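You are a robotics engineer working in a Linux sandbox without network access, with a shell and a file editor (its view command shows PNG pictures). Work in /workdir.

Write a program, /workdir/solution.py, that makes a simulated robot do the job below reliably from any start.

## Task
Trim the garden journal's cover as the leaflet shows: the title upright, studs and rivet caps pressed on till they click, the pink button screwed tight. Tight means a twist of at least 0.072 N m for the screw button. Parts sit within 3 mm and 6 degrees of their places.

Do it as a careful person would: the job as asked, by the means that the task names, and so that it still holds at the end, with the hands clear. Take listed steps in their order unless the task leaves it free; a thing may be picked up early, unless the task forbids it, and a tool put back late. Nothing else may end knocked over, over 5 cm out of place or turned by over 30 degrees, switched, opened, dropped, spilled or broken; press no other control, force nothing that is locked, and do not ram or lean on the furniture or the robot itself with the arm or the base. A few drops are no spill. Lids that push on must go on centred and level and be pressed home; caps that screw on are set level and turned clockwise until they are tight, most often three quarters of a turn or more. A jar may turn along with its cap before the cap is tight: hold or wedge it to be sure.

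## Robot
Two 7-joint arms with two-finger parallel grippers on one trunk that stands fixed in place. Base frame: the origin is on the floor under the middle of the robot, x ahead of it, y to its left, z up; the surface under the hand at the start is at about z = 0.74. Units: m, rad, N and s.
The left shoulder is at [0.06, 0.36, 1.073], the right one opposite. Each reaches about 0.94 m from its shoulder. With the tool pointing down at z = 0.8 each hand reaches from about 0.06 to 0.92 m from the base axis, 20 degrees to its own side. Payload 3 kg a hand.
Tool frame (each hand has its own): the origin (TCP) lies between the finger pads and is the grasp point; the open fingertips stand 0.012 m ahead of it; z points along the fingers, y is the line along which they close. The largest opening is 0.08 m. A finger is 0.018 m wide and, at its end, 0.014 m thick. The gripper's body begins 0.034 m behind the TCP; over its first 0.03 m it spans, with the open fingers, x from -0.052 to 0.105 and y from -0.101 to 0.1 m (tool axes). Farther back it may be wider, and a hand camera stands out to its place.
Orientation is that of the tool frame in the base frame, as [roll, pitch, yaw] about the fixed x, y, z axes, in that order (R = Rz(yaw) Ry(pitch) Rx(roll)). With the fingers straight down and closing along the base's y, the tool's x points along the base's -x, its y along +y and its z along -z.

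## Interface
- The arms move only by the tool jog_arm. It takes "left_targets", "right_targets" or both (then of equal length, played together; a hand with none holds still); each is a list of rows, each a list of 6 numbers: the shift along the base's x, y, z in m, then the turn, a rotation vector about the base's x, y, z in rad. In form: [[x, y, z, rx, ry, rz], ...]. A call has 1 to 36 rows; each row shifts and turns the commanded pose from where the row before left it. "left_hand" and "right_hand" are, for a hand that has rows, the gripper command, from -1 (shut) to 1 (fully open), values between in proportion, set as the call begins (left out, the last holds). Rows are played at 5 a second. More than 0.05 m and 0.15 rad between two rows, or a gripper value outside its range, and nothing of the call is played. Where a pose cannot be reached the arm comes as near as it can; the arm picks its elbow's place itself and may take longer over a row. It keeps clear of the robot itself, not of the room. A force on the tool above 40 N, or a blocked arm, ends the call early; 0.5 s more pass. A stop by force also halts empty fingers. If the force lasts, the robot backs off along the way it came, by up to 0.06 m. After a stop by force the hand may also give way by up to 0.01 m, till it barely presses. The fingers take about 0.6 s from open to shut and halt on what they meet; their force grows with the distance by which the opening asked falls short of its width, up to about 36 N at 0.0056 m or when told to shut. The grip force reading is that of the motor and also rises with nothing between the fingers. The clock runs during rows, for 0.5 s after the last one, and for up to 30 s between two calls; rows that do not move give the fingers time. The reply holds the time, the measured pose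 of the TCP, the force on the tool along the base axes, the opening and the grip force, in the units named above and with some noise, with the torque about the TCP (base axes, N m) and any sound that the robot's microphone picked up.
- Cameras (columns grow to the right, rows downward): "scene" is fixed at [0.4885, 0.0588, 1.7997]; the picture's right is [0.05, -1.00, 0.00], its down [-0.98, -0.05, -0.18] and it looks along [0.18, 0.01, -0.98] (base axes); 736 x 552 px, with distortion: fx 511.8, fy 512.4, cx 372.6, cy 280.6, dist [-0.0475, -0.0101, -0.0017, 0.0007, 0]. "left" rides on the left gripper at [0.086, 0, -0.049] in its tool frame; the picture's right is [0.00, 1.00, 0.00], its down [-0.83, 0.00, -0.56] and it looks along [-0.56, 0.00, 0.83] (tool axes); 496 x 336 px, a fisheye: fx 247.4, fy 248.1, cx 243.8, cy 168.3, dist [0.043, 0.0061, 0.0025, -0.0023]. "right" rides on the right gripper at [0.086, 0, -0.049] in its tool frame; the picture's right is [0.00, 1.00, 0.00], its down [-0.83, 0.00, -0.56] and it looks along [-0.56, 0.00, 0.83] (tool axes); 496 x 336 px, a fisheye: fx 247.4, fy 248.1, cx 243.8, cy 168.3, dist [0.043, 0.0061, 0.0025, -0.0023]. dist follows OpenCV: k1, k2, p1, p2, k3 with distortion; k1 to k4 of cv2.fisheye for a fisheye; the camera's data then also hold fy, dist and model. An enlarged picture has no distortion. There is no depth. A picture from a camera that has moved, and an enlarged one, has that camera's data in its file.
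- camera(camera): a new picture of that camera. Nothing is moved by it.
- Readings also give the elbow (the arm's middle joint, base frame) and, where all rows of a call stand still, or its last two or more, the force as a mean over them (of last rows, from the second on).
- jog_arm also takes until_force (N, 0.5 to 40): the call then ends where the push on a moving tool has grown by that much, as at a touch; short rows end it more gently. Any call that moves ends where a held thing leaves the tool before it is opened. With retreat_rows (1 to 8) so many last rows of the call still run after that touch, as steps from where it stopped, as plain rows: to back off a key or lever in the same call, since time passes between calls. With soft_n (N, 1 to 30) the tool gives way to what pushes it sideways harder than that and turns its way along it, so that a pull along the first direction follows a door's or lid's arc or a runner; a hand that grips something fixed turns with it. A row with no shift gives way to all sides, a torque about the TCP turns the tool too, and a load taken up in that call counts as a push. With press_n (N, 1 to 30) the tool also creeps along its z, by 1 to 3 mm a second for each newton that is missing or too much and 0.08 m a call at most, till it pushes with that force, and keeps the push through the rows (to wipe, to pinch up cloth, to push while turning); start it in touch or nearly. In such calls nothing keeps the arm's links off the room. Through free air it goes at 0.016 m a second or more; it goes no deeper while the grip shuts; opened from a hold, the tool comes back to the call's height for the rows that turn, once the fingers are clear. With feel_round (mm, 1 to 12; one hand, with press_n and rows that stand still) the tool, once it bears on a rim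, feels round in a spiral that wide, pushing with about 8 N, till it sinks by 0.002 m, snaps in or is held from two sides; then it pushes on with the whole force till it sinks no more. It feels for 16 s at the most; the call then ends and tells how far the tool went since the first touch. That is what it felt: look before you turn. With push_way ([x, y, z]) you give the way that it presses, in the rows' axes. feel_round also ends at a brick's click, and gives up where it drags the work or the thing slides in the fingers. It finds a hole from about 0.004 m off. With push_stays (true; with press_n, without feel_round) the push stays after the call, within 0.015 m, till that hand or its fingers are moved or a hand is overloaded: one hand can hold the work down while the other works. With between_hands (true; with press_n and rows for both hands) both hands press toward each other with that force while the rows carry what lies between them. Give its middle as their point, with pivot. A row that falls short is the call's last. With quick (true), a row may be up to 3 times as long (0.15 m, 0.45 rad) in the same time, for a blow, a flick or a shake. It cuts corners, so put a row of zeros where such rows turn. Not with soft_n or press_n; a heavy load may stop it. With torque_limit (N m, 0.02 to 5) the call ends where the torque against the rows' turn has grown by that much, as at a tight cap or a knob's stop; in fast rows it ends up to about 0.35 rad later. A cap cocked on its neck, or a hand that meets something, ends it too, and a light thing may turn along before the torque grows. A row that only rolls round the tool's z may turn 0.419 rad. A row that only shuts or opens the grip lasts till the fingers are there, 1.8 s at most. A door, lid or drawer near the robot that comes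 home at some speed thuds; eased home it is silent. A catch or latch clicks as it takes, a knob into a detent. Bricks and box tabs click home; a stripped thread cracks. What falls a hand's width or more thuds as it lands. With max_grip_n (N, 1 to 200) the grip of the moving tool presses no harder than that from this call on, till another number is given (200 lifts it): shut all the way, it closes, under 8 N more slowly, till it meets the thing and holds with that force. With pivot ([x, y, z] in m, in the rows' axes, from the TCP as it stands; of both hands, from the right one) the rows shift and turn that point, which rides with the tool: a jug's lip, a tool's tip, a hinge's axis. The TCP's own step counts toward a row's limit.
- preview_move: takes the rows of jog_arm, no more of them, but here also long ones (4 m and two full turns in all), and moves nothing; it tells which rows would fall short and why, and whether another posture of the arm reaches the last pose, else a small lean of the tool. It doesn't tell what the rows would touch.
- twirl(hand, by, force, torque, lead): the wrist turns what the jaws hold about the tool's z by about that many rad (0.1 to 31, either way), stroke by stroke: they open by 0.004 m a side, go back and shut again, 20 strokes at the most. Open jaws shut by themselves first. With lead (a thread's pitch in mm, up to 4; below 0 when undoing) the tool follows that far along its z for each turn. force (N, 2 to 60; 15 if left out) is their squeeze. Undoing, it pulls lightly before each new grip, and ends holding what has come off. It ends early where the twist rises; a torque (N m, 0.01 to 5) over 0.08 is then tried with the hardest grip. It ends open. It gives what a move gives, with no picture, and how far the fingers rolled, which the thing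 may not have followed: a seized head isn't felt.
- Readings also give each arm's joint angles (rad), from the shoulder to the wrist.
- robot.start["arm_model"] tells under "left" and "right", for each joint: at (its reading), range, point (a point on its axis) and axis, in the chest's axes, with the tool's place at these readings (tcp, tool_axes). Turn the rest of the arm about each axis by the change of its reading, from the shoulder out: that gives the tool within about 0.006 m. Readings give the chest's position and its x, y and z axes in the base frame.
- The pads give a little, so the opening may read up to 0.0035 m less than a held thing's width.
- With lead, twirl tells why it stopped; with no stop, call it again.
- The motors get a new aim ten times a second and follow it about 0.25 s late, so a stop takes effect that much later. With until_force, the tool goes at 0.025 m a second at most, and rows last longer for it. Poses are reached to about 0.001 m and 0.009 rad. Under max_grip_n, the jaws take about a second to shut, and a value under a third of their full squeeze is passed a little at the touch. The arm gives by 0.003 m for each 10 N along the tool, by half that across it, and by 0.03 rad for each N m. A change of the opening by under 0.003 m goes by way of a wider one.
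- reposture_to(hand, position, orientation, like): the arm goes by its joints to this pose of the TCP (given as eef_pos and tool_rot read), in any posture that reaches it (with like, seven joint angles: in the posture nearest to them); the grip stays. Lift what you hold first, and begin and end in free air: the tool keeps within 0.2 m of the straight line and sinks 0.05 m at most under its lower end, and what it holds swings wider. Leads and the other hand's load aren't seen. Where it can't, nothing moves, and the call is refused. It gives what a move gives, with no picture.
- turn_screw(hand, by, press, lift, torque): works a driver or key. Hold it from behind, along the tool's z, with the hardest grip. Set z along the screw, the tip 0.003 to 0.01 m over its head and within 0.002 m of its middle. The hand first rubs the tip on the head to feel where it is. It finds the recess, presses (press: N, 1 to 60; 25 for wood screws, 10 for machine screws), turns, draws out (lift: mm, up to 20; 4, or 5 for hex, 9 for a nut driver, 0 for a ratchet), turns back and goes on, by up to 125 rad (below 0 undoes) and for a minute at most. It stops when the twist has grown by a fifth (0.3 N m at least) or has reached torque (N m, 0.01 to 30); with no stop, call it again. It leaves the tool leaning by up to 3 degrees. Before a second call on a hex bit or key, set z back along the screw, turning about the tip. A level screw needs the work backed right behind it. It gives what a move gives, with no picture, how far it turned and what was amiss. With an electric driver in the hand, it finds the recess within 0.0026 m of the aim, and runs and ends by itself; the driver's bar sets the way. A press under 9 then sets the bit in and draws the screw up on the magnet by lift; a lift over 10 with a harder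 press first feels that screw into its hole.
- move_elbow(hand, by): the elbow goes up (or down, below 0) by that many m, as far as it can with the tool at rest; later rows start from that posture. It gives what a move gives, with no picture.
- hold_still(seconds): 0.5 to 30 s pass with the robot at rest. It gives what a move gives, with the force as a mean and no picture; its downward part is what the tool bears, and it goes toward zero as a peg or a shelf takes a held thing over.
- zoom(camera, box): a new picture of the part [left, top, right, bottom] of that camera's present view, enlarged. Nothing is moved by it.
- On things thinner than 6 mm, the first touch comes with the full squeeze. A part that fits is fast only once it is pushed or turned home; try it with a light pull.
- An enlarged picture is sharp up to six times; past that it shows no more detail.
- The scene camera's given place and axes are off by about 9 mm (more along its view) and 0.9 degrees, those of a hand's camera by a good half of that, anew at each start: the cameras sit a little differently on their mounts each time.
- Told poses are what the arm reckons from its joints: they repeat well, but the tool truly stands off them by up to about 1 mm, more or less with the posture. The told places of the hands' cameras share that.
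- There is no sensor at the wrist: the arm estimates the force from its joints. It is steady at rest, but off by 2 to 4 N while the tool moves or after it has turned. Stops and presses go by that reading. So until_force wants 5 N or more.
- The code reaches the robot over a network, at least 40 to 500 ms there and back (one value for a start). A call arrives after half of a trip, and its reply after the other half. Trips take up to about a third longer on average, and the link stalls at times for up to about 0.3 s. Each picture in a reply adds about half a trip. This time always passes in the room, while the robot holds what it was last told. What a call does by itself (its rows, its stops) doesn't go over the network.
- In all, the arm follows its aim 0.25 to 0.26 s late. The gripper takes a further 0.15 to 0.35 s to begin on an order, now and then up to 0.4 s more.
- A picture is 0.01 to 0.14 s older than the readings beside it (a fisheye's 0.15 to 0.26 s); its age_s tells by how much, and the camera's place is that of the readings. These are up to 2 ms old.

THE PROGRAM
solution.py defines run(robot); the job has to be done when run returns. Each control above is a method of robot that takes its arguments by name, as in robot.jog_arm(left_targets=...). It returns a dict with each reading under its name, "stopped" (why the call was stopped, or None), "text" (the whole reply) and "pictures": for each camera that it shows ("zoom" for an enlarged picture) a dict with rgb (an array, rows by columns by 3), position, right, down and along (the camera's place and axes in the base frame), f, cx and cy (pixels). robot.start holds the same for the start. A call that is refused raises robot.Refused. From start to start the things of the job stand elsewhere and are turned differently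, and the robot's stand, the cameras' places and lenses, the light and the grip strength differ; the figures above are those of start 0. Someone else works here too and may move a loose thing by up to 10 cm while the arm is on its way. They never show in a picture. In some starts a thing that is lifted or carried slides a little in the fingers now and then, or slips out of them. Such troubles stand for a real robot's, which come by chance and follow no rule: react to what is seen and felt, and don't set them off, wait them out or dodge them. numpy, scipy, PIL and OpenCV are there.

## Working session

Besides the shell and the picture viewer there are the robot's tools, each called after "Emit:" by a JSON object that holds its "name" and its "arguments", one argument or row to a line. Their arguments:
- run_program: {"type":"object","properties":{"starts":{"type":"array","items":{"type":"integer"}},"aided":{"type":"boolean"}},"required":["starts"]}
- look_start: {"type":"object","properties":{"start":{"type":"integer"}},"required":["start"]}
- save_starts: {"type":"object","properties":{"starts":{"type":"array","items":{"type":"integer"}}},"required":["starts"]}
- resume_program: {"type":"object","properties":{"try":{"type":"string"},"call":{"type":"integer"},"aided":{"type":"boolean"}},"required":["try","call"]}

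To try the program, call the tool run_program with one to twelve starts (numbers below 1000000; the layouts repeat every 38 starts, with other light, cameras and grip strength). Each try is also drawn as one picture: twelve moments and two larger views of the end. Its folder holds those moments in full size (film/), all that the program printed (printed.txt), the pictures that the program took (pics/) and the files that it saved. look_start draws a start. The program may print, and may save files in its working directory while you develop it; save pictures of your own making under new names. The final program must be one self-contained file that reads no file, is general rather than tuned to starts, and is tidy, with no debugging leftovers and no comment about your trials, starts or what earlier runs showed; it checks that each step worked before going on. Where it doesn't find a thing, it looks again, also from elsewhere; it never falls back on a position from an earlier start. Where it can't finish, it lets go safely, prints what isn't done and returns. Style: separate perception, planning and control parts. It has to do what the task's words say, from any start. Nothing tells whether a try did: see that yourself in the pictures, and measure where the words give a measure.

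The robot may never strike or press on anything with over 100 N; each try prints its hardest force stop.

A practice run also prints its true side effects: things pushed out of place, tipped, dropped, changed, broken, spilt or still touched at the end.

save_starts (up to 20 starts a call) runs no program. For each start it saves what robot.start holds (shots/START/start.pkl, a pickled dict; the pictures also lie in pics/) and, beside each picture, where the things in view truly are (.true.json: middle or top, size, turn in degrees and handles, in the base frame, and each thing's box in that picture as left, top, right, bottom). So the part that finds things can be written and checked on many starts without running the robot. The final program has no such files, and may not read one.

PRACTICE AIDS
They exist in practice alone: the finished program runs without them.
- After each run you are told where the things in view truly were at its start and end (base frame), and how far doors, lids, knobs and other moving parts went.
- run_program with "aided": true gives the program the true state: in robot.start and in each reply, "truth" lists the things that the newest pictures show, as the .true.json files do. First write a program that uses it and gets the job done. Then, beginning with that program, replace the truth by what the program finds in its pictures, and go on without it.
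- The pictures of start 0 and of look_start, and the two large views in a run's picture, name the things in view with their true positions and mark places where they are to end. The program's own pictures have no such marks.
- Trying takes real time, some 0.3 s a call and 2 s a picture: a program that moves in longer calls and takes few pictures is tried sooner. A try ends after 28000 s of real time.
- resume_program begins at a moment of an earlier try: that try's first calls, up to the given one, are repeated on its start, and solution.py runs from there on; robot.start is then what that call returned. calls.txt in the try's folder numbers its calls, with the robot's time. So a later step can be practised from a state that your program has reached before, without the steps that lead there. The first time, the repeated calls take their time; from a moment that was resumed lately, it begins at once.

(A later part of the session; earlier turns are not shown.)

```bash
cd /workdir; cat src/24_scene.py
```

```text
# ---------------------------------------------------------------- what is known of the table

WORK_AREA = np.array([[0.32, -0.62], [1.02, 0.66]])
LEAFLET_WIDTH = 0.42
LEAFLET_LEAN = 27 * DEG


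@dataclass(frozen=True, eq=False)
class Thing:
    """A loose part or a holder."""
    kind: Kind
    pose: Pose
    score: float = 1.0

    @property
    def middle(self):
        return self.pose.outward(self.kind.middle)

    @cached_property
    def corners(self):
        return self.pose.outward(self.kind.shape.corners)

    @property
    def centre(self):
        return self.pose.outward(self.kind.centre)


def nearest(things, point, within):
    """The thing nearest to a point, if there is one within a distance."""
    near = [thing for thing in things if flat_distance(thing.middle, point) < within]
    return min(near, key=lambda thing: flat_distance(thing.middle, point), default=None)


class Relief:
    """The height of whatever stands on the table, on a grid."""
    CELL = 2 * MM
    CORNER = np.array([0.1, -0.85])
    SIZE = np.array([560, 850])

    def __init__(self, table):
        self.heights = np.full(self.SIZE[::-1], table, np.float32)

    def add(self, corners):
        """Raise the relief under a solid to that solid's top."""
        hull = cv2.convexHull(np.round(16 * (corners[:, :2] - self.CORNER) / self.CELL).astype(np.int32))
        solid = cv2.fillConvexPoly(np.zeros_like(self.heights), hull, float(corners[:, 2].max()), shift=4)
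        np.maximum(self.heights, solid, out=self.heights)

    @cached_property
    def near(self):
        """With a margin for the fingers."""
        return cv2.dilate(self.heights, cv2.getStructuringElement(cv2.MORPH_ELLIPSE, (3, 3)))

    @cached_property
    def wide(self):
        """With a margin for the rest of the hand."""
        return cv2.dilate(self.heights, np.ones((5, 5)))

    def room_over(self, level):
        """For each cell, how far it is to the nearest thing that stands above a level."""
        return cv2.distanceTransform((self.heights < level + MM).astype(np.uint8), cv2.DIST_L2, 5) * self.CELL

    def under(self, points, heights=None):
        cells = np.clip(np.round((points[..., :2] - self.CORNER) / self.CELL), 0, self.SIZE - 1).astype(int)
        return (self.heights if heights is None else heights)[cells[..., 1], cells[..., 0]]

    def hides(self, point, eye):
        """Whether something blocks the line of sight from an eye to a point."""
        ray = np.linspace(point, eye, 100)
        return np.any(self.under(ray) > np.maximum(ray[:, 2], self.under(point)) + 2 * MM)


@dataclass
class Scene:
    journal: Pose
    leaflet: list = field(default_factory=list)     # solids that cover it
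    things: list = field(default_factory=list)
    pegs: dict = field(default_factory=dict)        # for each kind of holder, solids in its frame
    fitted: list = field(default_factory=list)      # the places that hold their parts
    tried: list = field(default_factory=list)       # tool poses of failed grips and of drags

    @property
    def table(self):
        return self.journal.at[2] - COVER_HEIGHT

    @property
    def bare_posts(self):
        taken = {name for place in self.fitted for name in place.posts}
        return [name for name in POSTS if name not in taken and not ("key" in taken and "key" in name)]

    def all_of(self, *kinds):
        return [thing for thing in self.things if thing.kind in kinds]

    def lacks(self, kind):
        """Whether fewer loose parts of a kind are known than are still needed."""
        needed = [place for stage in STAGES for place in stage if place.kind is kind and place not in self.fitted]
        return len(self.all_of(kind)) < len(needed)

    def is_on(self, part, place, play):
        """Whether a part lies level and rightly turned on a place's posts, at most `play` above its seat."""
        error = (self.journal @ place.pose).inverse() @ part.pose
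        return (np.hypot(*error.at[:2]) < 2.5 * MM and -3 * MM < error.at[2] < play
                and error.tilt * part.kind.shape.radius < 3 * MM
                and abs(wrap(error.yaw, part.kind.symmetry or 1e-6)) < 4.5 * DEG)

    def forget(self, thing):
        """Drop whatever sighting there is of a thing."""
        same_within = 0.8 * thing.kind.width if thing.kind in SNAP_ONS else np.inf
        self.things = [other for other in self.things
                       if other.kind is not thing.kind or flat_distance(other.middle, thing.middle) > same_within]

    def note(self, thing):
        self.forget(thing)
        self.things.append(thing)

    def carried_by(self, holder):
        """The plates that lie on a holder's pegs."""
        return [plate for plate in self.all_of(*PLATES) if abs(plate.pose.at[2] - self.table - PEG_SHOULDER) < 3 * MM
                and np.all(np.abs(holder.pose.inward(plate.centre)[:2]) < holder.kind.shape.loops[0].max(axis=0))]

    def note_pegs(self):
        """Add the pegs, which the plates hide as long as they lie on them."""
        for holder in self.all_of(*HOLDERS):
            self.pegs[holder.kind] = [holder.pose.inward(plate.pose.outward(lifted(circle(radius, x), top) * MM))
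                                      for plate in self.carried_by(holder) for x, shoulder in plate.kind.pegs
                                      for radius, top in ((shoulder, 0), (1.5, 5))]

    def follow_holders(self, view):
        """Where a view shows that a holder has shifted, shift it with all that it carries."""
        self.scan([view], [kind for kind in HOLDERS if not self.all_of(kind)])
        for holder in self.all_of(*HOLDERS):
            seen = nearest(self.sightings(view, holder.kind, 0), holder.middle, 0.12) or holder
            yaw = holder.pose.yaw + wrap(seen.pose.yaw - holder.pose.yaw, np.pi)
            shift = Pose.level(seen.pose.at, yaw) @ holder.pose.inverse()
            if np.abs(shift.outward(holder.corners) - holder.corners).max() > 4 * MM:
                for thing in (holder, *self.carried_by(holder)):
                    self.note(replace(thing, pose=shift @ thing.pose))

    def relief(self, things=None, pick=None, place=None):
        """The relief with the given things or all, less the part to be picked and the posts to be used."""
        relief = Relief(self.table)
        book_and_cradle = [(COVER_SIZE / MM + 1, 0), ((229, 173), -14), ((278, 26), -32)]
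        for size, top in book_and_cradle:
            relief.add(self.journal.outward(lifted(rectangle(*size), top) * MM + COVER_MIDDLE))
        for name in set(POSTS) - set(place.posts if place else ()):
            relief.add(self.journal.outward(POST_SHAPES[name].corners + post_foot(name)))
        for done in self.fitted:
            if not (place and done.posts == place.posts and done.kind.width < place.kind.width):
                relief.add((self.journal @ done.pose).outward(done.kind.shape.corners))
        for solid in self.leaflet:
            relief.add(solid)
        for thing in self.things if things is None else things:
            if thing is not pick:
                relief.add(thing.corners)
            for peg in self.pegs.get(thing.kind, ()):
                relief.add(thing.pose.outward(peg))
        return relief

    def sightings(self, view, kind, height, slack=0.0):
        """The loose things of a kind that a view shows at a height above the table, give or take `slack`."""
        beneath = self.all_of(*HOLDERS) if kind in HOLDERS else self.all_of(*HOLDERS, *PLATES)
        relief = self.relief([thing for thing in beneath if thing.kind is not kind])
        taken = [(self.journal @ place.pose).at for place in self.fitted if place.kind.is_knob and kind.is_knob]
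        return [thing for thing in spot(view, kind, self.table + height, slack, relief)
                if all(flat_distance(thing.middle, at) > 0.7 * kind.width for at in taken)]

    def scan(self, views, kinds):
        """Note the things that the views show at their usual height above the table."""
        for kind in kinds:
            found = [thing for view in views for thing in self.sightings(view, kind, PEG_SHOULDER * (kind in PLATES))]
            for thing in sorted(found, key=lambda thing: thing.score):
                self.note(thing)

    def strays(self, view, kind):
        """What may be parts of a kind, not yet known, on the table, a holder or the journal; the likeliest first."""
        found = [thing for height in (0, PEG_SHOULDER - 4 * MM, COVER_HEIGHT + 4 * MM)
                 for thing in self.sightings(view, kind, height, 4 * MM)
                 if not nearest(self.all_of(kind), thing.middle, kind.width)]
        return sorted(found, key=lambda thing: -thing.score)

    def hunches(self, views, kind, near):
        """Guesses at where a part lies near a point, in whatever attitude: spots with its colour in all views."""
        ground, known = self.relief(self.all_of(*HOLDERS)), self.relief()
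        spots = level_grid(near[:2] - 0.14, near[:2] + 0.14, 0, 3 * MM).reshape(-1, 3)
        spots[:, 2] = ground.under(spots)
        spots = spots[(known.under(spots, known.wide - ground.wide) == 0) & (spots[:, 2] < self.journal.at[2] + 0.015)]
        spots = np.concatenate([spots + share * kind.shape.radius * UP for share in (0.1, 0.4, 0.7, 1)])
        weights = np.prod([sample(blur(tint(view, kind) ** 2, 0.2 * kind.width * view.scale_at(near)),
                                  view.project(spots)) for view in views], axis=0)
        for _ in range(5):
            best = spots[weights.argmax()]
            weights[np.linalg.norm((spots - best)[:, :2], axis=1) < 30 * MM] = 0
            yield Thing(kind, Pose.level(best - kind.centre))


# ---------------------------------------------------------------- finding things

def likeness(view, colour, spread=(0.6, 0.11, 0.2)):
    """For each pixel, from 0 to 1, how like the given colour it is."""
    off = (view.colour - np.float32(colour)) / np.float32(spread)
    return np.exp(-0.5 * np.einsum("ijk,ijk->ij", off, off)) * view.clear


def tint(view, kind):
    """A lenient likeness, for a part that may be lit from any side."""
    return likeness(view, kind.colour, (1.3, 0.18, 0.35))


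def bare_table(view):
    return likeness(view, (0, 0, 0), (1.5, 0.09, 0.12))


def level_grid(low, high, z, cell):
    """Points of a level plane, in rows along x."""
    xs, ys = np.meshgrid(*(np.arange(a, max(b, a + cell), cell) for a, b in zip(low, high)))
    return np.dstack([xs, ys, np.full(xs.shape, z)])


def find_leaflet(views, table):
    """The standing leaflet, found by its foot, as a flight of steps that covers its slope."""
    cell = 2 * MM
    places = level_grid((0.72, -0.5), (1.1, 0.7), table, cell)
    paper = np.any([sample(likeness(view, PAPER, (0.5, 0.06, 0.08)), view.project(places)) > 0.5 for view in views], 0)
    bare = np.any([sample(bare_table(view), view.project(places)) > 0.6 for view in views], 0)
    sheet = largest_patch(ndimage.binary_opening(ndimage.binary_closing(paper & ~bare, iterations=4), iterations=12))
    foot = places[np.arange(len(sheet)), sheet.argmax(axis=1)][sheet.any(axis=1)]
    if len(foot) * cell < LEAFLET_WIDTH / 3:
        return []
    lines = [Pose.level(point, yaw * DEG) for point in foot[::5] for yaw in np.arange(-20, 20, 0.25)]
    offsets = np.array([line.inward(foot)[:, 0] for line in lines])
    line = lines[np.sum(np.exp(-(offsets / cell) ** 2) - (offsets < -3 * cell), axis=1).argmax()]
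    local = line.inward(foot)
    low, high = np.percentile(local[local[:, 0] < 30 * MM, 1], [0, 100])
    ends = (min(low, high - LEAFLET_WIDTH) - cell, max(high, low + LEAFLET_WIDTH) + cell)
    return [line.outward(box_corners(((top - 5 * MM) * np.tan(LEAFLET_LEAN), 0.2), ends, (top,)))
            for top in np.arange(4, 271, 4) * MM]


def stencil(shape, yaw, cell):
    """A filter that takes the mean over a shape's face, less the mean over a band round it."""
    half, fine = int(shape.radius / cell) + 4, 4
    image = np.zeros((fine * (2 * half + 1),) * 2, np.float32)
    loops = [loop @ turn(yaw * UP)[:2, :2].T / cell + half + 0.5 for loop in shape.loops]
    cv2.fillPoly(image, [np.round(fine * loop - 0.5).astype(np.int32) for loop in loops], 1)
    inside = cv2.resize(image, None, fx=1 / fine, fy=1 / fine, interpolation=cv2.INTER_AREA)
    band = cv2.dilate(inside, cv2.getStructuringElement(cv2.MORPH_ELLIPSE, (7, 7))) - cv2.dilate(inside, None)
    return inside / inside.sum() - band / band.sum()


def spot(view, kind, level, slack, relief):
    """The things of a kind that a view shows with their undersides at `level`, where the relief bears that out."""
    shape = kind.shape
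    cell = max(1.5 * MM, kind.width / 20)
    bearing = np.abs(relief.heights - level) < (4 if kind in HOLDERS else 11) * MM
    ground = relief.CORNER + relief.CELL * np.argwhere(bearing)[:, ::-1]
    if not len(ground):
        return []
    border = view.on_plane(np.array([[0, 0], [0, 1], [1, 0], [1, 1]]) * view.rgb.shape[1::-1], level)[:, :2]
    low = np.max([area.min(axis=0) for area in (WORK_AREA, ground, border)], axis=0)
    high = np.min([area.max(axis=0) for area in (WORK_AREA, ground, border)], axis=0)
    if np.any(high <= low):
        return []
    margin = shape.radius + 4 * cell
    places = level_grid(low - margin, high + margin, level + shape.face_height, cell)
    chart = sample(blur(likeness(view, kind.colour), 0.4 * cell * view.scale_at(places.mean(axis=(0, 1)))),
                   view.project(places))
    turns = max(1, round(kind.symmetry * shape.radius / (4 * cell)))
    yaws = np.arange(turns) * kind.symmetry / turns
    contrasts = np.dstack([cv2.filter2D(chart, -1, stencil(shape, yaw, cell), borderType=cv2.BORDER_CONSTANT)
                           for yaw in yaws])
    contrast = contrasts.max(axis=-1) * np.all((places[..., :2] >= low) & (places[..., :2] <= high), axis=-1)
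    peaks = np.argwhere((contrast == ndimage.maximum_filter(contrast, int(kind.width / cell))) & (contrast > 0.25))
    peaks = [peak for peak in map(tuple, peaks)
             if relief.under(places[peak], bearing) and not relief.hides(places[peak], view.pose.at)]
    found = []
    for peak in sorted(peaks, key=lambda peak: -contrast[peak])[:8 if kind.is_knob else 3]:
        guesses = [Pose.level([*places[peak][:2], level], yaws[contrasts[peak].argmax()] + share * kind.symmetry / turns)
                   for share in (np.linspace(-1, 1, 9) if kind.symmetry else [0])]
        start = best_start(view, shape, guesses, grid(2 * cell, cell / 2), cell / 3)
        tilt = slack / shape.radius
        fit = fit_edges([view], shape, start, [cell + slack, cell + slack, slack, tilt, tilt, 3 * DEG], cell + slack / 2)
        if fit.in_view > 0.6 and fit.support > (0.7 if kind.is_knob else 0.55):
            face = view.on_plane(view.project(fit.pose.outward(shape.face_height * UP)), level + shape.face_height)
            found.append(Thing(kind, Pose.level([*face[0, :2], level], fit.pose.yaw), contrast[peak] * fit.support))
    return found


# ---------------------------------------------------------------- measuring a part closely

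def title_ink(view, pose):
    """How much ink a card has along the baseline of its title, and at the height of the tall letters."""
    strips = [box_corners(np.arange(-14, 14, 0.2), side * np.arange(2.6, 4.3, 0.4), (3,)) * MM for side in (-1, 1)]
    lightness = [sample(view.tones, view.project(pose.outward(strip)))[:, 0] for strip in strips]
    return [np.percentile(strip, 75) - strip.mean() for strip in lightness]


def about_middle(kind, pose, rotation):
    """A part's pose, turned about its middle by a rotation vector of the outer frame."""
    middle = Pose.level(kind.middle)
    return (pose @ middle).moved(0, rotation) @ middle.inverse()


def hole_shows(view, pose):
    """Whether a knob turns its underside, with the dark hole, to the camera."""
    hole, face = (sample(view.tones, view.project(pose.outward(lifted(circle(radius * MM), 0))))[:, 0]
                  for radius in (1, 4.3))
    return unit(pose.inward(view.pose.at))[2] < -0.3 and np.percentile(face, 20) - np.median(hole) > 0.3


def attitudes(kind, pose):
    """The poses that a part seen from afar may really have."""
    if kind.is_knob:
        upright = Pose.level(pose.outward(kind.middle) - kind.middle)
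        tipped = [circle(tilt * DEG, corners=ways) for tilt, ways in ((0, 1), (40, 6), (88, 12), (135, 6), (165, 6))]
        return [about_middle(kind, upright, rotation) for rotation in lifted(np.concatenate(tipped), 0)]
    if kind is KEY:
        return [pose, pose @ Pose.level([53 * MM, 0, 0], np.pi)]
    return [pose]


def locate(views, thing, tilt):
    """The pose of a plate that lies near where it was seen, with about a tilt: a random search that narrows down."""
    kind, shape, rng = thing.kind, thing.kind.shape, np.random.default_rng(0)
    some = np.linspace(0, len(shape.rim) - 1, 60).astype(int)
    rim, ways = lifted(shape.rim[some], shape.height) - kind.centre, shape.directions[some]
    levers = np.sqrt(rim.var(axis=0).sum() - rim.var(axis=0))
    charts = [tint(view, kind) for view in views]
    at = rng.normal(thing.centre, 10 * MM, (6000, 3))
    axes = turn(rng.normal(0, tilt, at.shape) * (1 - UP)) @ turn(rng.uniform(-np.pi, np.pi, at.shape) * UP)
    for step in np.geomspace(4 * MM, 0.4 * MM, 14):
        top, directions, inward = (local @ axes.swapaxes(1, 2) for local in (rim, ways, np.cross(UP, ways)))
        top, scores = top + at[:, None], 0
        for view, chart in zip(views, charts):
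            flank_shows = np.sum(inward * (view.pose.at - top), axis=-1, keepdims=True) < 0
            points = top - flank_shows * shape.height * axes[:, None, :, 2]
            sigma = max(0.8, 0.6 * step * view.scale_at(thing.centre))
            strength = edge_strength(view.slopes(sigma), *view.trace(points, directions))
            inside, outside = sample(blur(chart, sigma), view.project([points + by * MM * inward for by in (1.5, -1.5)]))
            scores += np.mean(strength / (strength + 0.15) * (inside - 0.3 * outside), axis=1)
        best = np.repeat(np.argsort(-scores)[:100], 15)
        sizes = step * np.tile(np.linspace(0, 1, 15), 100)[:, None]
        at = at[best] + sizes * rng.normal(size=(len(best), 3))
        axes = axes[best] @ turn(sizes * rng.normal(size=(len(best), 3)) / levers)
    return Pose(at[0] - axes[0] @ kind.centre, axes[0])


def with_title_upright(views, pose):
    """A card's pose, turned end for end or turned over as its title shows."""
    baseline, top = title_ink(max(views, key=lambda view: unit(pose.inward(view.pose.at))[2]), pose)
    if max(baseline, top) < 0.08:
        return about_middle(CARD, pose, np.pi * pose.axes[:, 1])
    return about_middle(CARD, pose, np.pi * pose.axes[:, 2]) if top > baseline else pose


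def has_colour(views, kind, pose):
    """Whether what the views show at a pose is coloured like a kind of part."""
    points = pose.outward(kind.shape.inside)
    tints = np.concatenate([sample(tint(view, kind), view.project(points))[view.shows(points)] for view in views])
    return np.sum(tints > 0.55) > len(tints) / 2


def measure(views, thing):
    """Fit a part on close views. Its height and tilt are measured only if they show it from different sides."""
    kind = thing.kind
    sights = unit(np.array([thing.middle - view.pose.at for view in views]))
    all_round = np.min(sights @ sights.T) < np.cos(12 * DEG)
    slack = 3 * MM if all_round else 0.2 * MM
    freedom = [3 * MM + slack, 3 * MM + slack, slack, *[slack / kind.shape.radius / 2] * 2, 5 * DEG]
    fits = []
    for guess in attitudes(kind, thing.pose):
        guess = best_start(views[0], kind.shape, [guess], grid(3 * MM, 0.5 * MM), 0.4 * MM)
        sight = unit(guess.at - views[0].pose.at)
        guess = best_start(views[-1], kind.shape, [guess], np.linspace(-3, 3, 25)[:, None] * slack * sight, 0.4 * MM)
        fits.append(fit_edges(views, kind.shape, guess, freedom))
    for tilt in (8, 25, 45):
        if all_round and not kind.is_knob and max(fit.support for fit in fits) < 0.7:
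            fits.append(fit_edges(views, kind.shape, locate(views, thing, tilt * DEG), [slack] * 3 + [10 * DEG] * 3))

    def rating(fit):
        if kind.is_knob:
            return fit.support - 0.2 * min(fit.pose.tilt, 1) + 0.3 * any(hole_shows(view, fit.pose) for view in views)
        return fit.support - 0.4 * np.sin(fit.pose.tilt) ** 2 + 0.03 * (fit is fits[0])

    best = max(fits, key=rating)
    least_support = 0.5 if best.seconded > 0.35 else 0.65
    if best.support < least_support or best.in_view < 0.4 or not has_colour(views, kind, best.pose):
        return None
    pose = best.pose
    if not kind.is_knob and pose.tilt > 90 * DEG:
        pose = about_middle(kind, pose, np.pi * pose.axes[:, 0])
    return Thing(kind, with_title_upright(views, pose) if kind is CARD else pose, best.support)


def measure_in_hand(view, kind, held):
    """A held part's pose in the tool frame, or None. It may have slid down, turned or dipped since `held`."""
    expected = view.tool @ held
    closing = view.tool.axes[:, 1]
    across = unit(np.cross(closing, UP))
    spins = np.arange(-15, 16, 3) * DEG if kind in (KEY, ROSETTE) else [0]
    dips = [0] if kind.is_knob else np.arange(-15, 16, 3) * DEG
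    squared = held.axes[1, 2] * np.cross(closing, expected.axes[:, 2])      # the pads may have set it square
    guesses = [about_middle(kind, expected, spin * expected.axes[:, 2] + dip * closing + roll * squared)
               for spin, dip, roll in product(spins, dips, (0, 0.5, 1) if abs(held.axes[1, 2]) > 2 * DEG else [0])]
    shifts = np.array([down * -UP + aside * across for down, aside in product(np.arange(-1.5, 7, 0.5), range(-3, 4))])
    start = best_start(view, kind.shape, guesses, shifts * MM, 0.4 * MM)
    loose = 1 if kind.is_knob else 4
    freedom = [0.4 * MM * loose, 0.2 * MM, 2 * MM, DEG + abs(held.axes[1, 2]), 2 * DEG * loose, 8 * DEG]
    fit = fit_edges([view], kind.shape, start, freedom, MM, expected, np.c_[across, np.cross(UP, across), UP])
    return view.tool.inverse() @ fit.pose if fit.support > 0.45 else None
```

```bash
cd /workdir; cat src/30_plan.py
```

```text
# ======================================================================================
# Planning
# ======================================================================================

DOWN = np.diag([-1.0, 1.0, -1.0])                # fingers down, camera on the robot's side
PAD_MIDDLE = np.array([0, 0, 3.5]) * MM
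FINGER_GAP = 0.7 * MM                            # the least room under the fingertips
CARRY_HEIGHT = 56 * MM                           # of the TCP above the cover
THREADED = 4.0 * MM                              # a plate is let go at least this far down its post
LEAST_HOLD, FIRM_HOLD = 2 * MM, 3 * MM           # of a part's flank: to lift it, and to press it on
RUN_UP = 5 * MM                                  # a push starts this far from the knob
FLATTEST_LEAN = 92.5                             # degrees, of the hand as it turns a part over
RELAY_COST = 5.0                                 # costs are such that 1 is like 10 degrees of lean
EASY, HARD = 3.5, 8.5                            # the costs of a grip that can wait, and of one that barely works


@lru_cache(maxsize=8192)
def tool_axes(yaw, lean=0.0, roll=0.0):
    """A positive lean, about the line of closing, raises the camera."""
    return turn(yaw * UP) @ DOWN @ Rotation.from_euler("YX", [lean, roll]).as_matrix()


def tilt_of(axes):
    """The level rotation vector that takes a downward tool to the tool's direction."""
    return unit(np.array([axes[1, 2], -axes[0, 2], 0])) * np.arccos(np.clip(-axes[2, 2], -1, 1))


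@lru_cache(maxsize=64)
def hand_points(narrowest, widest):
    """Points (tool frame) of the fingers as they sweep between two openings, and of the rest of the hand."""
    def filled(step, *spans):
        return box_corners(*(np.linspace(a, b, 1 + int(np.ceil(abs(b - a) / step))) for a, b in spans)) * MM

    inner, outer = narrowest / MM / 2, widest / MM / 2
    finger = np.r_[filled(4.5, (-9, 9), (inner, outer + 14.5), (-5, 12)),
                   filled(6, (-10, 10), (inner + 14, outer + 21), (-14, -20)),
                   filled(6, (-11, 11), (inner + 14, outer + 26), (-22, -28))]
    body = np.r_[filled(8, (-15, 15), (-102, 102), (-34.5, -34.5)), filled(8, (-20, 20), (-102, 102), (-40, -40)),
                 filled(8, (-24, 24), (-102, 102), (-55, -55)), filled(8, (-52, -30), (-16, 16), (-45.5, -80)),
                 filled(10, (30, 88), (-15, 15), (-47, -57)), filled(12, (75, 110), (-15, 15), (-61, -82)),
                 filled(16, (-32, 32), (-102, 102), (-80, -112)),
                 np.concatenate([lifted(circle(52, corners=20), z) for z in range(-250, -100, 20)]) * MM]
    return np.r_[finger, finger * [1, -1, 1]], body


def headroom(tool, relief, *openings):
    """How far the hand could sink before it meets the relief, with the fingers anywhere between these openings."""
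    fingers, body = map(tool.outward, hand_points(round(min(openings), 3), round(max(openings), 3)))
    return min(np.min(fingers[:, 2] - relief.under(fingers, relief.near)),
               np.min(body[:, 2] - relief.under(body, relief.wide)))


class Reach:
    """Which poses one arm's tool can take, and how comfortably."""
    FULL_STRETCH = 0.7175                        # from shoulder to wrist
    UPPER_ARM, FOREARM, WRIST_TO_TOOL, WRIST_OFFSET = 0.327, 0.393, 0.207, 0.088
    TWIST_RANGE = 2.75                           # of the last joint, either way
    CROSSING = 0.24                              # how far the hand may go to the other arm's side

    def __init__(self, shoulder):
        self.shoulder = np.array(shoulder)
        self.side = np.sign(shoulder[1])

    def heading(self, point):
        return float(np.arctan2(point[1] - self.shoulder[1], point[0] - self.shoulder[0]))

    def may_get_to(self, point):
        return flat_distance(point, self.shoulder) < 0.92 and self.side * point[1] > -self.CROSSING

    def easy_yaw(self, point):
        """The tool's yaw with the last joint in the middle of its range."""
        return self.heading(point) - 0.79 * self.side

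    def yaw(self, tool):
        """The tool's yaw, within half a turn of the easy one."""
        raw = Pose(tool.at, turn(-tilt_of(tool.axes)) @ tool.axes @ DOWN).yaw
        return self.easy_yaw(tool.at) + wrap(raw - self.easy_yaw(tool.at))

    def stretch(self, tool):
        way = tool.at - self.WRIST_TO_TOOL * tool.axes[:, 2] - self.shoulder
        along = way @ tool.axes[:, 2]
        return float(np.hypot(along, np.sqrt(way @ way - along ** 2) - self.WRIST_OFFSET))

    def back_bend(self, tool):
        """The sine of the angle by which the tool points above the line of the forearm."""
        way, stretch = tool.at - self.WRIST_TO_TOOL * tool.axes[:, 2] - self.shoulder, self.stretch(tool)
        bend = np.arccos((stretch ** 2 + self.FOREARM ** 2 - self.UPPER_ARM ** 2) / (2 * stretch * self.FOREARM))
        dip = bend + 12 * DEG - np.arcsin(np.clip(way[2] / stretch, -1, 1))
        return tool.axes[:, 2] @ (np.sin(dip) * unit(way * [1, 1, 0]) + np.cos(dip) * UP)

    def cost(self, tool):
        """0 for an easy pose, more for an awkward one, infinite for one that the arm cannot take."""
        stretch = self.stretch(tool)
        if not 0.26 < stretch < self.FULL_STRETCH or self.side * tool.at[1] < -self.CROSSING:
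            return np.inf
        twist = abs(self.yaw(tool) - self.easy_yaw(tool.at))
        if twist > self.TWIST_RANGE or self.back_bend(tool) > 0.25:
            return np.inf
        return max(0, stretch - 0.69) / 0.015 + 0.1 * twist ** 2 + 3 * max(0, -self.side * tool.at[1])

    def drawn_in(self, tool, relief, opening=FULL_OPENING):
        """The nearest pose toward the shoulder, or above it, that is within reach and in free air."""
        inward = unit((self.shoulder - tool.at) * [1, 1, 0])
        for _ in range(100):
            if self.stretch(tool) > self.FULL_STRETCH:
                tool = tool.moved(4 * MM * inward)
            elif headroom(tool, relief, opening) < 12 * MM:
                tool = tool.moved(3 * MM * (inward + UP))
            else:
                break
        return tool

    def path(self, start, goal, relief, opening):
        """Poses from one pose in free air to another, with the last joint kept in its range."""
        ends = np.array([[*pose.at, *tilt_of(pose.axes), self.yaw(pose)] for pose in (start, goal)])
        change = ends[1] - ends[0]
        count = int(max(np.linalg.norm(change[:3]) / 0.035, np.linalg.norm(change[3:]) / 0.13)) + 1
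        return [self.drawn_in(Pose(way[:3], turn(way[3:6]) @ tool_axes(way[6])), relief, opening)
                for way in np.linspace(*ends, count + 1)[1:-1]] + [goal]


# ---------------------------------------------------------------- where to look from

def viewpoint(reach, mount, point, relief, yaw, lean, distance):
    """A tool pose with the camera aimed at a point, as nearly as the arm's reach and the relief allow."""
    axes = tool_axes(yaw, lean)
    return reach.drawn_in(Pose(point - axes @ mount.outward(distance * UP), axes), relief)


def close_viewpoints(reach, mount, point, relief, yaw, height):
    """Tool poses at about a height, and near a yaw, that see a point freely from different sides."""
    sights = []
    for lean, swing in product((0, 20 * DEG, 35 * DEG), (0, 50, -50, 100, -100, 150, -150, 200, -200, 250, -250)):
        if abs(yaw + swing * DEG - reach.easy_yaw(point)) > reach.TWIST_RANGE - 0.1:
            continue
        axes = tool_axes(yaw + swing * DEG, lean)
        distance = (point[2] - height - axes[2] @ mount.at) / (axes[2] @ mount.axes[:, 2])
        tool = viewpoint(reach, mount, point, relief, yaw + swing * DEG, lean, max(distance, 0.15))
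        eye = tool @ mount
        sight = unit(point - eye.at)
        if (sight @ eye.axes[:, 2] > np.cos(18 * DEG) and not relief.hides(point - 8 * MM * UP, eye.at)
                and all(sight @ other < np.cos(18 * DEG) for other in sights) and reach.cost(tool) < np.inf):
            sights.append(sight)
            yield tool
    yield viewpoint(reach, mount, point, relief, reach.heading(point), 0.4, 0.22)


# ---------------------------------------------------------------- how to grip and where to let go

@dataclass
class Grip:
    """A pose at which one arm's fingers close on a part, or open from it."""
    reach: Reach
    cost: float
    tool: Pose
    opening: float
    hold: float = 0.0         # how much of the part's flank the pads will cover


def cheapest(grips):
    return min((grip for grip in grips if grip and grip.cost < np.inf), key=lambda grip: grip.cost, default=None)


def distrust(tool, tried):
    """The cost of setting the fingers where they have been tried before."""
    return 2.5 * sum(np.linalg.norm(tool.at - old.at) < 9 * MM and abs(tool.axes[:, 1] @ old.axes[:, 1]) > 0.93
                     for old in tried)


def grip_frame(part):
    """The part's pose, level if it is nearly so; a round one is turned about its axis so that x points downhill."""
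    kind, pose = part.kind, part.pose
    if np.sin(pose.tilt) < np.sin((15 if kind.is_knob and pose.tilt < 1 else 2.5) * DEG):
        level = Pose.level(part.middle - kind.middle, pose.yaw if kind.symmetry else 0)
        return about_middle(kind, level, np.pi * (pose.tilt > 1) * level.axes[:, 0])
    if kind.symmetry:
        return pose
    return Pose(pose.at, turn(np.arctan2(pose.axes[1, 2], pose.axes[0, 2]) * UP) @ turn([0, pose.tilt, 0]))


def spins(kind):
    """The turns about its axis that leave a part the same."""
    return np.arange(0, 2 * np.pi - DEG, kind.symmetry or 10 * DEG)


def hold_on(kind, held):
    """How much of a held part's flank the pads cover."""
    return FINGERTIP - held.outward(kind.waist)[2] + kind.waist[2] - abs(held.axes[1, 2]) * kind.width / 2


@dataclass(order=True)
class Way:
    """How the fingers may stand on a part; in mm and degrees."""
    cost: float
    along: float              # from the part's usual grip toward its end
    yaw: float                # the tool's turns against the part
    lean: float
    roll: float
    across: float             # how far the part is off the middle of a pad
    sweep: float              # and off the middle between the pads; closing sweeps a knob there, which adds reach


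@lru_cache(maxsize=None)
def ways_to_grip(kind):
    """The cheapest first."""
    strip = kind in (CARD, FRAME)
    farthest = (FULL_OPENING - kind.width) / MM / 2 - 3
    choices = product(range(-36, 37, 18) if strip else [0],
                      (0, -25, 25, -50, 50) if kind is KEY else [0], (0, 180) if kind in (CARD, KEY) else [0],
                      {*range(-180, 180, 5), *np.arange(2.5, 25, 5)},
                      (*range(-12, 13, 2), -20, 20, -28, 28) if strip else range(-24, 25, 12) if kind is KEY else [0],
                      (0, -4, 4, -7, 7), np.linspace(-farthest, farthest, 5) if kind.is_knob else [0])
    return sorted(Way(abs(along) / 9 + abs(yaw) / 15 + max(lean / 10, -lean / 8) + abs(roll) / 3
                      + (across / 4.6) ** 4 + 2 * bool(sweep) + abs(sweep) / 30, along, yaw + end, lean, roll, across, sweep)
                  for along, yaw, end, lean, roll, across, sweep in choices)


def grip_at(reach, part, relief, way, spin, tried):
    """The grip in a given way that goes as deep as is useful and as the relief allows, or None."""
    kind = part.kind
    axes = part.pose.axes @ tool_axes(way.yaw * DEG + spin, way.lean * DEG, way.roll * DEG)
    if axes[2, 2] > -np.cos(51 * DEG) or abs(axes[2, 1]) > 0.45:
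        return None
    waist = part.pose.outward(kind.waist + [way.along * MM, 0, 0])
    depth = kind.waist[2] - 2.3 * MM if kind.is_knob and part.pose.tilt < 1 else max(6.5, 3.5 + abs(way.roll) / 4) * MM
    deepest = Pose(waist - axes @ [way.across * MM, way.sweep * MM, FINGERTIP - depth], axes)
    if reach.stretch(deepest) > 0.722:
        return None
    ground_error = relief.under(waist) - part.corners[:, 2].min()
    ground_error *= abs(ground_error) < 3 * MM
    options = []
    for play, narrowness in ((6 * MM, 1), (14 * MM, 0)):
        opening = min(kind.width + play + 2 * abs(way.sweep) * MM, FULL_OPENING)
        room = ground_error + headroom(deepest, relief, kind.width, opening)
        for gap, lowness in ((0.5 * MM, 1), (2.3 * MM, 0)):
            tool = deepest.moved(max(0, gap - room) * UP)
            hold = hold_on(kind, tool.inverse() @ Pose(waist, part.pose.axes) @ Pose.level(-kind.waist))
            if hold <= LEAST_HOLD or abs(tool.inward(waist)[0]) > 8 * MM:
                break
            cost = reach.cost(tool) + narrowness + lowness + max(0, 5.5 - hold / MM) ** 2 / 3 + distrust(tool, tried)
            options.append(Grip(reach, cost, tool, opening, hold))
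        if not options:
            break
    return cheapest(options)


def release(reach, kind, tool, relief, fall):
    """Letting go at a tool pose, or as little above it as the relief allows if that is less than `fall`."""
    cost = reach.cost(tool)
    if cost == np.inf:
        return None
    options = []
    for play, crowding in ((10 * MM, 0), (5 * MM, 0.7)):
        short = max(0, FINGER_GAP - headroom(tool, relief, kind.width, kind.width + play))
        if short <= fall:
            options.append(Grip(reach, cost + crowding + 0.2 * short / MM, tool.moved(short * UP), kind.width + play))
    return cheapest(options)


def placing(reach, place, held, journal, relief, slack=0.0, near=None):
    """How to put a held part in its place, or at most `slack` short of it. Of equal ways, the nearest to a pose."""
    kind = place.kind
    fall = (0 if kind.is_knob else place.rise - THREADED) + slack
    options = []
    for spin in spins(kind):
        tool = journal @ place.pose @ Pose.level(np.zeros(3), spin) @ held.inverse()
        option = release(reach, kind, tool, relief, fall) if tool.axes[2, 2] < -np.cos(31 * DEG) else None
        if option and near:
            option.cost += abs(reach.yaw(tool) - reach.yaw(near)) / (30 * DEG)
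        options.append(option)
    return cheapest(options)


def hand_over(reach, point, relief, opening, slide=np.zeros(3)):
    """The most upright pose with the middle between the fingertips at a point, and with room to slide from there."""
    options = []
    for yaw, lean in product(range(0, 360, 10), range(0, 21, 4)):
        axes = tool_axes(yaw * DEG, lean * DEG)
        tool = Pose(point - FINGERTIP * axes[:, 2], axes)
        along = [tool.moved(share * slide) for share in ((0, 0.5, 1) if slide.any() else (0,))]
        if all(reach.cost(pose) < np.inf and headroom(pose, relief, opening) > MM for pose in along):
            options.append(Grip(reach, reach.cost(tool) + lean, tool, opening))
    return cheapest(options)


def can_tip_over(held):
    """Whether the hand, laid on its side, stands a card that was face down on its end and past the upright."""
    up = tool_axes(0, FLATTEST_LEAN * DEG)[2]
    return held.axes[:, 2] @ up > np.sin(6 * DEG) and held.at @ up < -30 * MM


def best_grip(reaches, part, scene, places=(), dearest=np.inf):
    """The grip, by either arm, that brings a part to one of the places most easily, directly or by way of the table."""
    kind, best = part.kind, None
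    relief, *reliefs = (scene.relief(pick=part, place=place) for place in (None, *places))
    reaches = [reach for reach in reaches if reach.may_get_to(part.middle)]
    for way, reach in product(ways_to_grip(kind), reaches):
        cost = way.cost
        if cost >= dearest:
            break
        if abs(np.hypot(way.lean, way.roll) - part.pose.tilt / DEG) > 50:
            continue
        grip = cheapest(grip_at(reach, part, relief, way, spin, scene.tried) for spin in spins(kind))
        if not grip or cost + grip.cost >= dearest:
            continue
        if places:
            held = grip.tool.inverse() @ part.pose
            if kind is CARD and part.pose.tilt > 165 * DEG and not can_tip_over(held):
                continue
            firm = not kind.is_knob or grip.hold > FIRM_HOLD + 0.5 * MM
            direct = firm and cheapest(placing(reach, place, held, scene.journal, at_place)
                                       for place, at_place in zip(places, reliefs))
            cost += direct.cost if direct else RELAY_COST
        if cost + grip.cost < dearest:
            best = replace(grip, cost=cost + grip.cost)
            dearest = best.cost
    return best


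def free_spots(scene, kind, near):
    """Spots on the bare table that both arms reach, the roomiest and nearest first."""
    relief = scene.relief()
    room = relief.room_over(scene.table)
    spots = level_grid((0.46, -0.16), (0.69, 0.17), scene.table, 0.02).reshape(-1, 3)
    spare = np.minimum(relief.under(spots, room) - kind.shape.radius, 75 * MM)
    return spots[np.argsort(np.linalg.norm(spots - near, axis=1) + np.abs(spots[:, 1]) - 10 * spare)]


def setting_down(reach, kind, held, spot_on_table, relief, yaw):
    """How to put a held part on the table as nearly upright, and as near to a yaw, as the hand can."""
    options = []
    for tool_yaw, lean in product(range(0, 360, 20), np.arange(-60, FLATTEST_LEAN + 1, 2.5)):
        turned = Pose(np.zeros(3), tool_axes(tool_yaw * DEG, lean * DEG))
        part = Thing(kind, turned @ held)
        tool = turned.moved(spot_on_table - [*part.centre[:2], part.corners[:, 2].min()])
        option = release(reach, kind, tool, relief, 12 * MM)
        if option:
            tilt = part.pose.tilt / DEG
            option.cost += 45 + abs(tilt - 90) if kind.is_knob and tilt > 45 else tilt      # or else on its side
            option.cost += 2 * abs(wrap(part.pose.yaw - yaw, kind.symmetry or 1e-6))
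        options.append(option)
    return cheapest(options)


# ---------------------------------------------------------------- shifting a part that cannot be gripped

def slides_to_room(part, relief):
    """The shifts by which a part can slide without falling off, those that give it the most room first."""
    outline = part.pose.outward(lifted(walk_round(part.kind.shape.loops[0], 60)[0], 0))
    floor = max(part.corners[:, 2].min(), relief.under(outline).min())
    ceiling = np.maximum(outline[:, 2], relief.under(outline)) + 2 * MM
    room = np.minimum(relief.room_over(floor + 2 * MM), 30 * MM)
    slides = [slide for length in (10, 20, 35) for slide in lifted(circle(length * MM, corners=16), 0)
              if np.mean(np.all(relief.under(np.linspace(outline, outline + slide, 20)) < ceiling, axis=0)) > 0.97
              and relief.under(part.centre + slide) > floor - 12 * MM]
    downhill = part.pose.axes[:, 2] * (not part.kind.is_knob)
    return sorted(slides, key=lambda slide: -relief.under(outline + slide, room).mean()
                  - 0.3 * slide @ downhill + 0.05 * np.linalg.norm(slide))


def drag(reach, part, scene):
    """Where to set the shut fingers on a part, and the shift by which they draw it into the open; or None."""
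    relief, shape = scene.relief(pick=part), part.kind.shape
    face = part.pose.outward(lifted(0.9 * walk_round(shape.loops[0], 12)[0], shape.height))
    if part.kind.is_knob:
        face = lifted([part.middle[:2]], part.corners[:, 2].max())
    elif part.pose.tilt > 55 * DEG:                # it stands on edge, and is pulled over by its top
        face = part.corners[[part.corners[:, 2].argmax()]]
    for slide in slides_to_room(part, relief)[:12]:
        options = [hand_over(reach, point, relief, 0, slide) for point in face]
        best = cheapest(replace(option, cost=option.cost / 10 + 2 * distrust(option.tool, scene.tried)
                                + np.linalg.norm(option.tool.at - part.centre - slide) / (10 * MM)
                                + option.tool.at[2] / (2 * MM))
                        for option in options if option)
        if best:
            return best.tool, slide
    return None


def pusher_hold(lean):
    """The label frame's pose in a slanting grip on its end, which makes it stand out like a long finger."""
    return (Pose(FRAME.waist + [39 * MM, 0, 0], tool_axes(0, lean * DEG)) @ Pose.level([4 * MM, 0, -6 * MM])).inverse()


def pusher_grip(reach, frame, scene):
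    """The most slanting such grip that there is room for."""
    relief = scene.relief(pick=frame)
    ends = [frame.pose @ Pose.level(np.zeros(3), spin) for spin in spins(FRAME)]
    grips = (cheapest(release(reach, FRAME, end @ pusher_hold(lean).inverse(), relief, 8 * MM) for end in ends)
             for lean in (62, 58, 54, 50, 45))
    return next(filter(None, grips), None)


def stroke(reach, held, knob, slide, relief):
    """The tool pose at which the side of the held frame's tip meets a knob, to take it along by `slide`; or None."""
    way, shape = unit(slide), knob.kind.shape
    outline = held.outward(np.concatenate([lifted(FRAME.shape.rim, z) for z in (0, FRAME.shape.height)]))
    foot = np.array([*knob.middle[:2], relief.under(knob.middle)]) - shape.radius * way
    options = []
    for side, lean, roll in product((1, -1), np.arange(-5, 31, 2.5), (0, 8, 16)):
        yaw = np.arctan2(way[1], way[0]) + side * np.pi / 2
        axes = turn(roll * DEG * np.cross(UP, way)) @ tool_axes(yaw, lean * DEG)
        points = outline @ axes.T
        tip = points[points[:, 2] < points[:, 2].min() + 6 * MM]
        contact = tip[tip @ way > np.max(tip @ way) - 1.5 * MM].mean(axis=0)
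        tool = Pose(foot - [*contact[:2], tip[:, 2].min()], axes)
        along = [tool.moved(shift) for shift in np.linspace(-RUN_UP * way, slide, 4)]
        cost = max(reach.cost(along[0]), reach.cost(along[-1]))
        if cost < np.inf:
            swept = np.concatenate([pose.outward(outline) for pose in along])
            rise = max(np.max(relief.under(swept) - swept[:, 2]) + MM,
                       3 * MM - min(headroom(pose, relief, FRAME.width) for pose in along))
            if rise < 0.65 * min(shape.flank, shape.radius):
                options.append(Grip(reach, cost + roll / 16 + rise / MM, tool.moved(rise * UP), FRAME.width))
    return cheapest(options)


def push_route(reaches, reach, held, knob, scene):
    """The spots by which the fewest short strokes take a knob to where it can be gripped; empty if there are none."""
    relief = scene.relief(pick=knob)
    room = relief.room_over(scene.table)
    least_room = min(knob.kind.shape.radius + MM, relief.under(knob.middle, room))
    others = replace(scene, things=[thing for thing in scene.things if thing is not knob])
    routes, visited = [(knob, [])], set()
    for here, route in routes:
        for slide in lifted(circle(25 * MM, corners=24), 0):
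            there = replace(knob, pose=here.pose.moved(slide))
            cell = tuple(np.round(there.middle / (12 * MM)))
            if (cell not in visited and relief.under(np.linspace(here.middle, there.middle), room).min() >= least_room
                    and stroke(reach, held, here, slide, relief)):
                visited.add(cell)
                routes.append((there, route + [there.pose.at]))
                if best_grip(reaches, there, others, dearest=HARD - 1.5):
                    return routes[-1][1]
    return []
```

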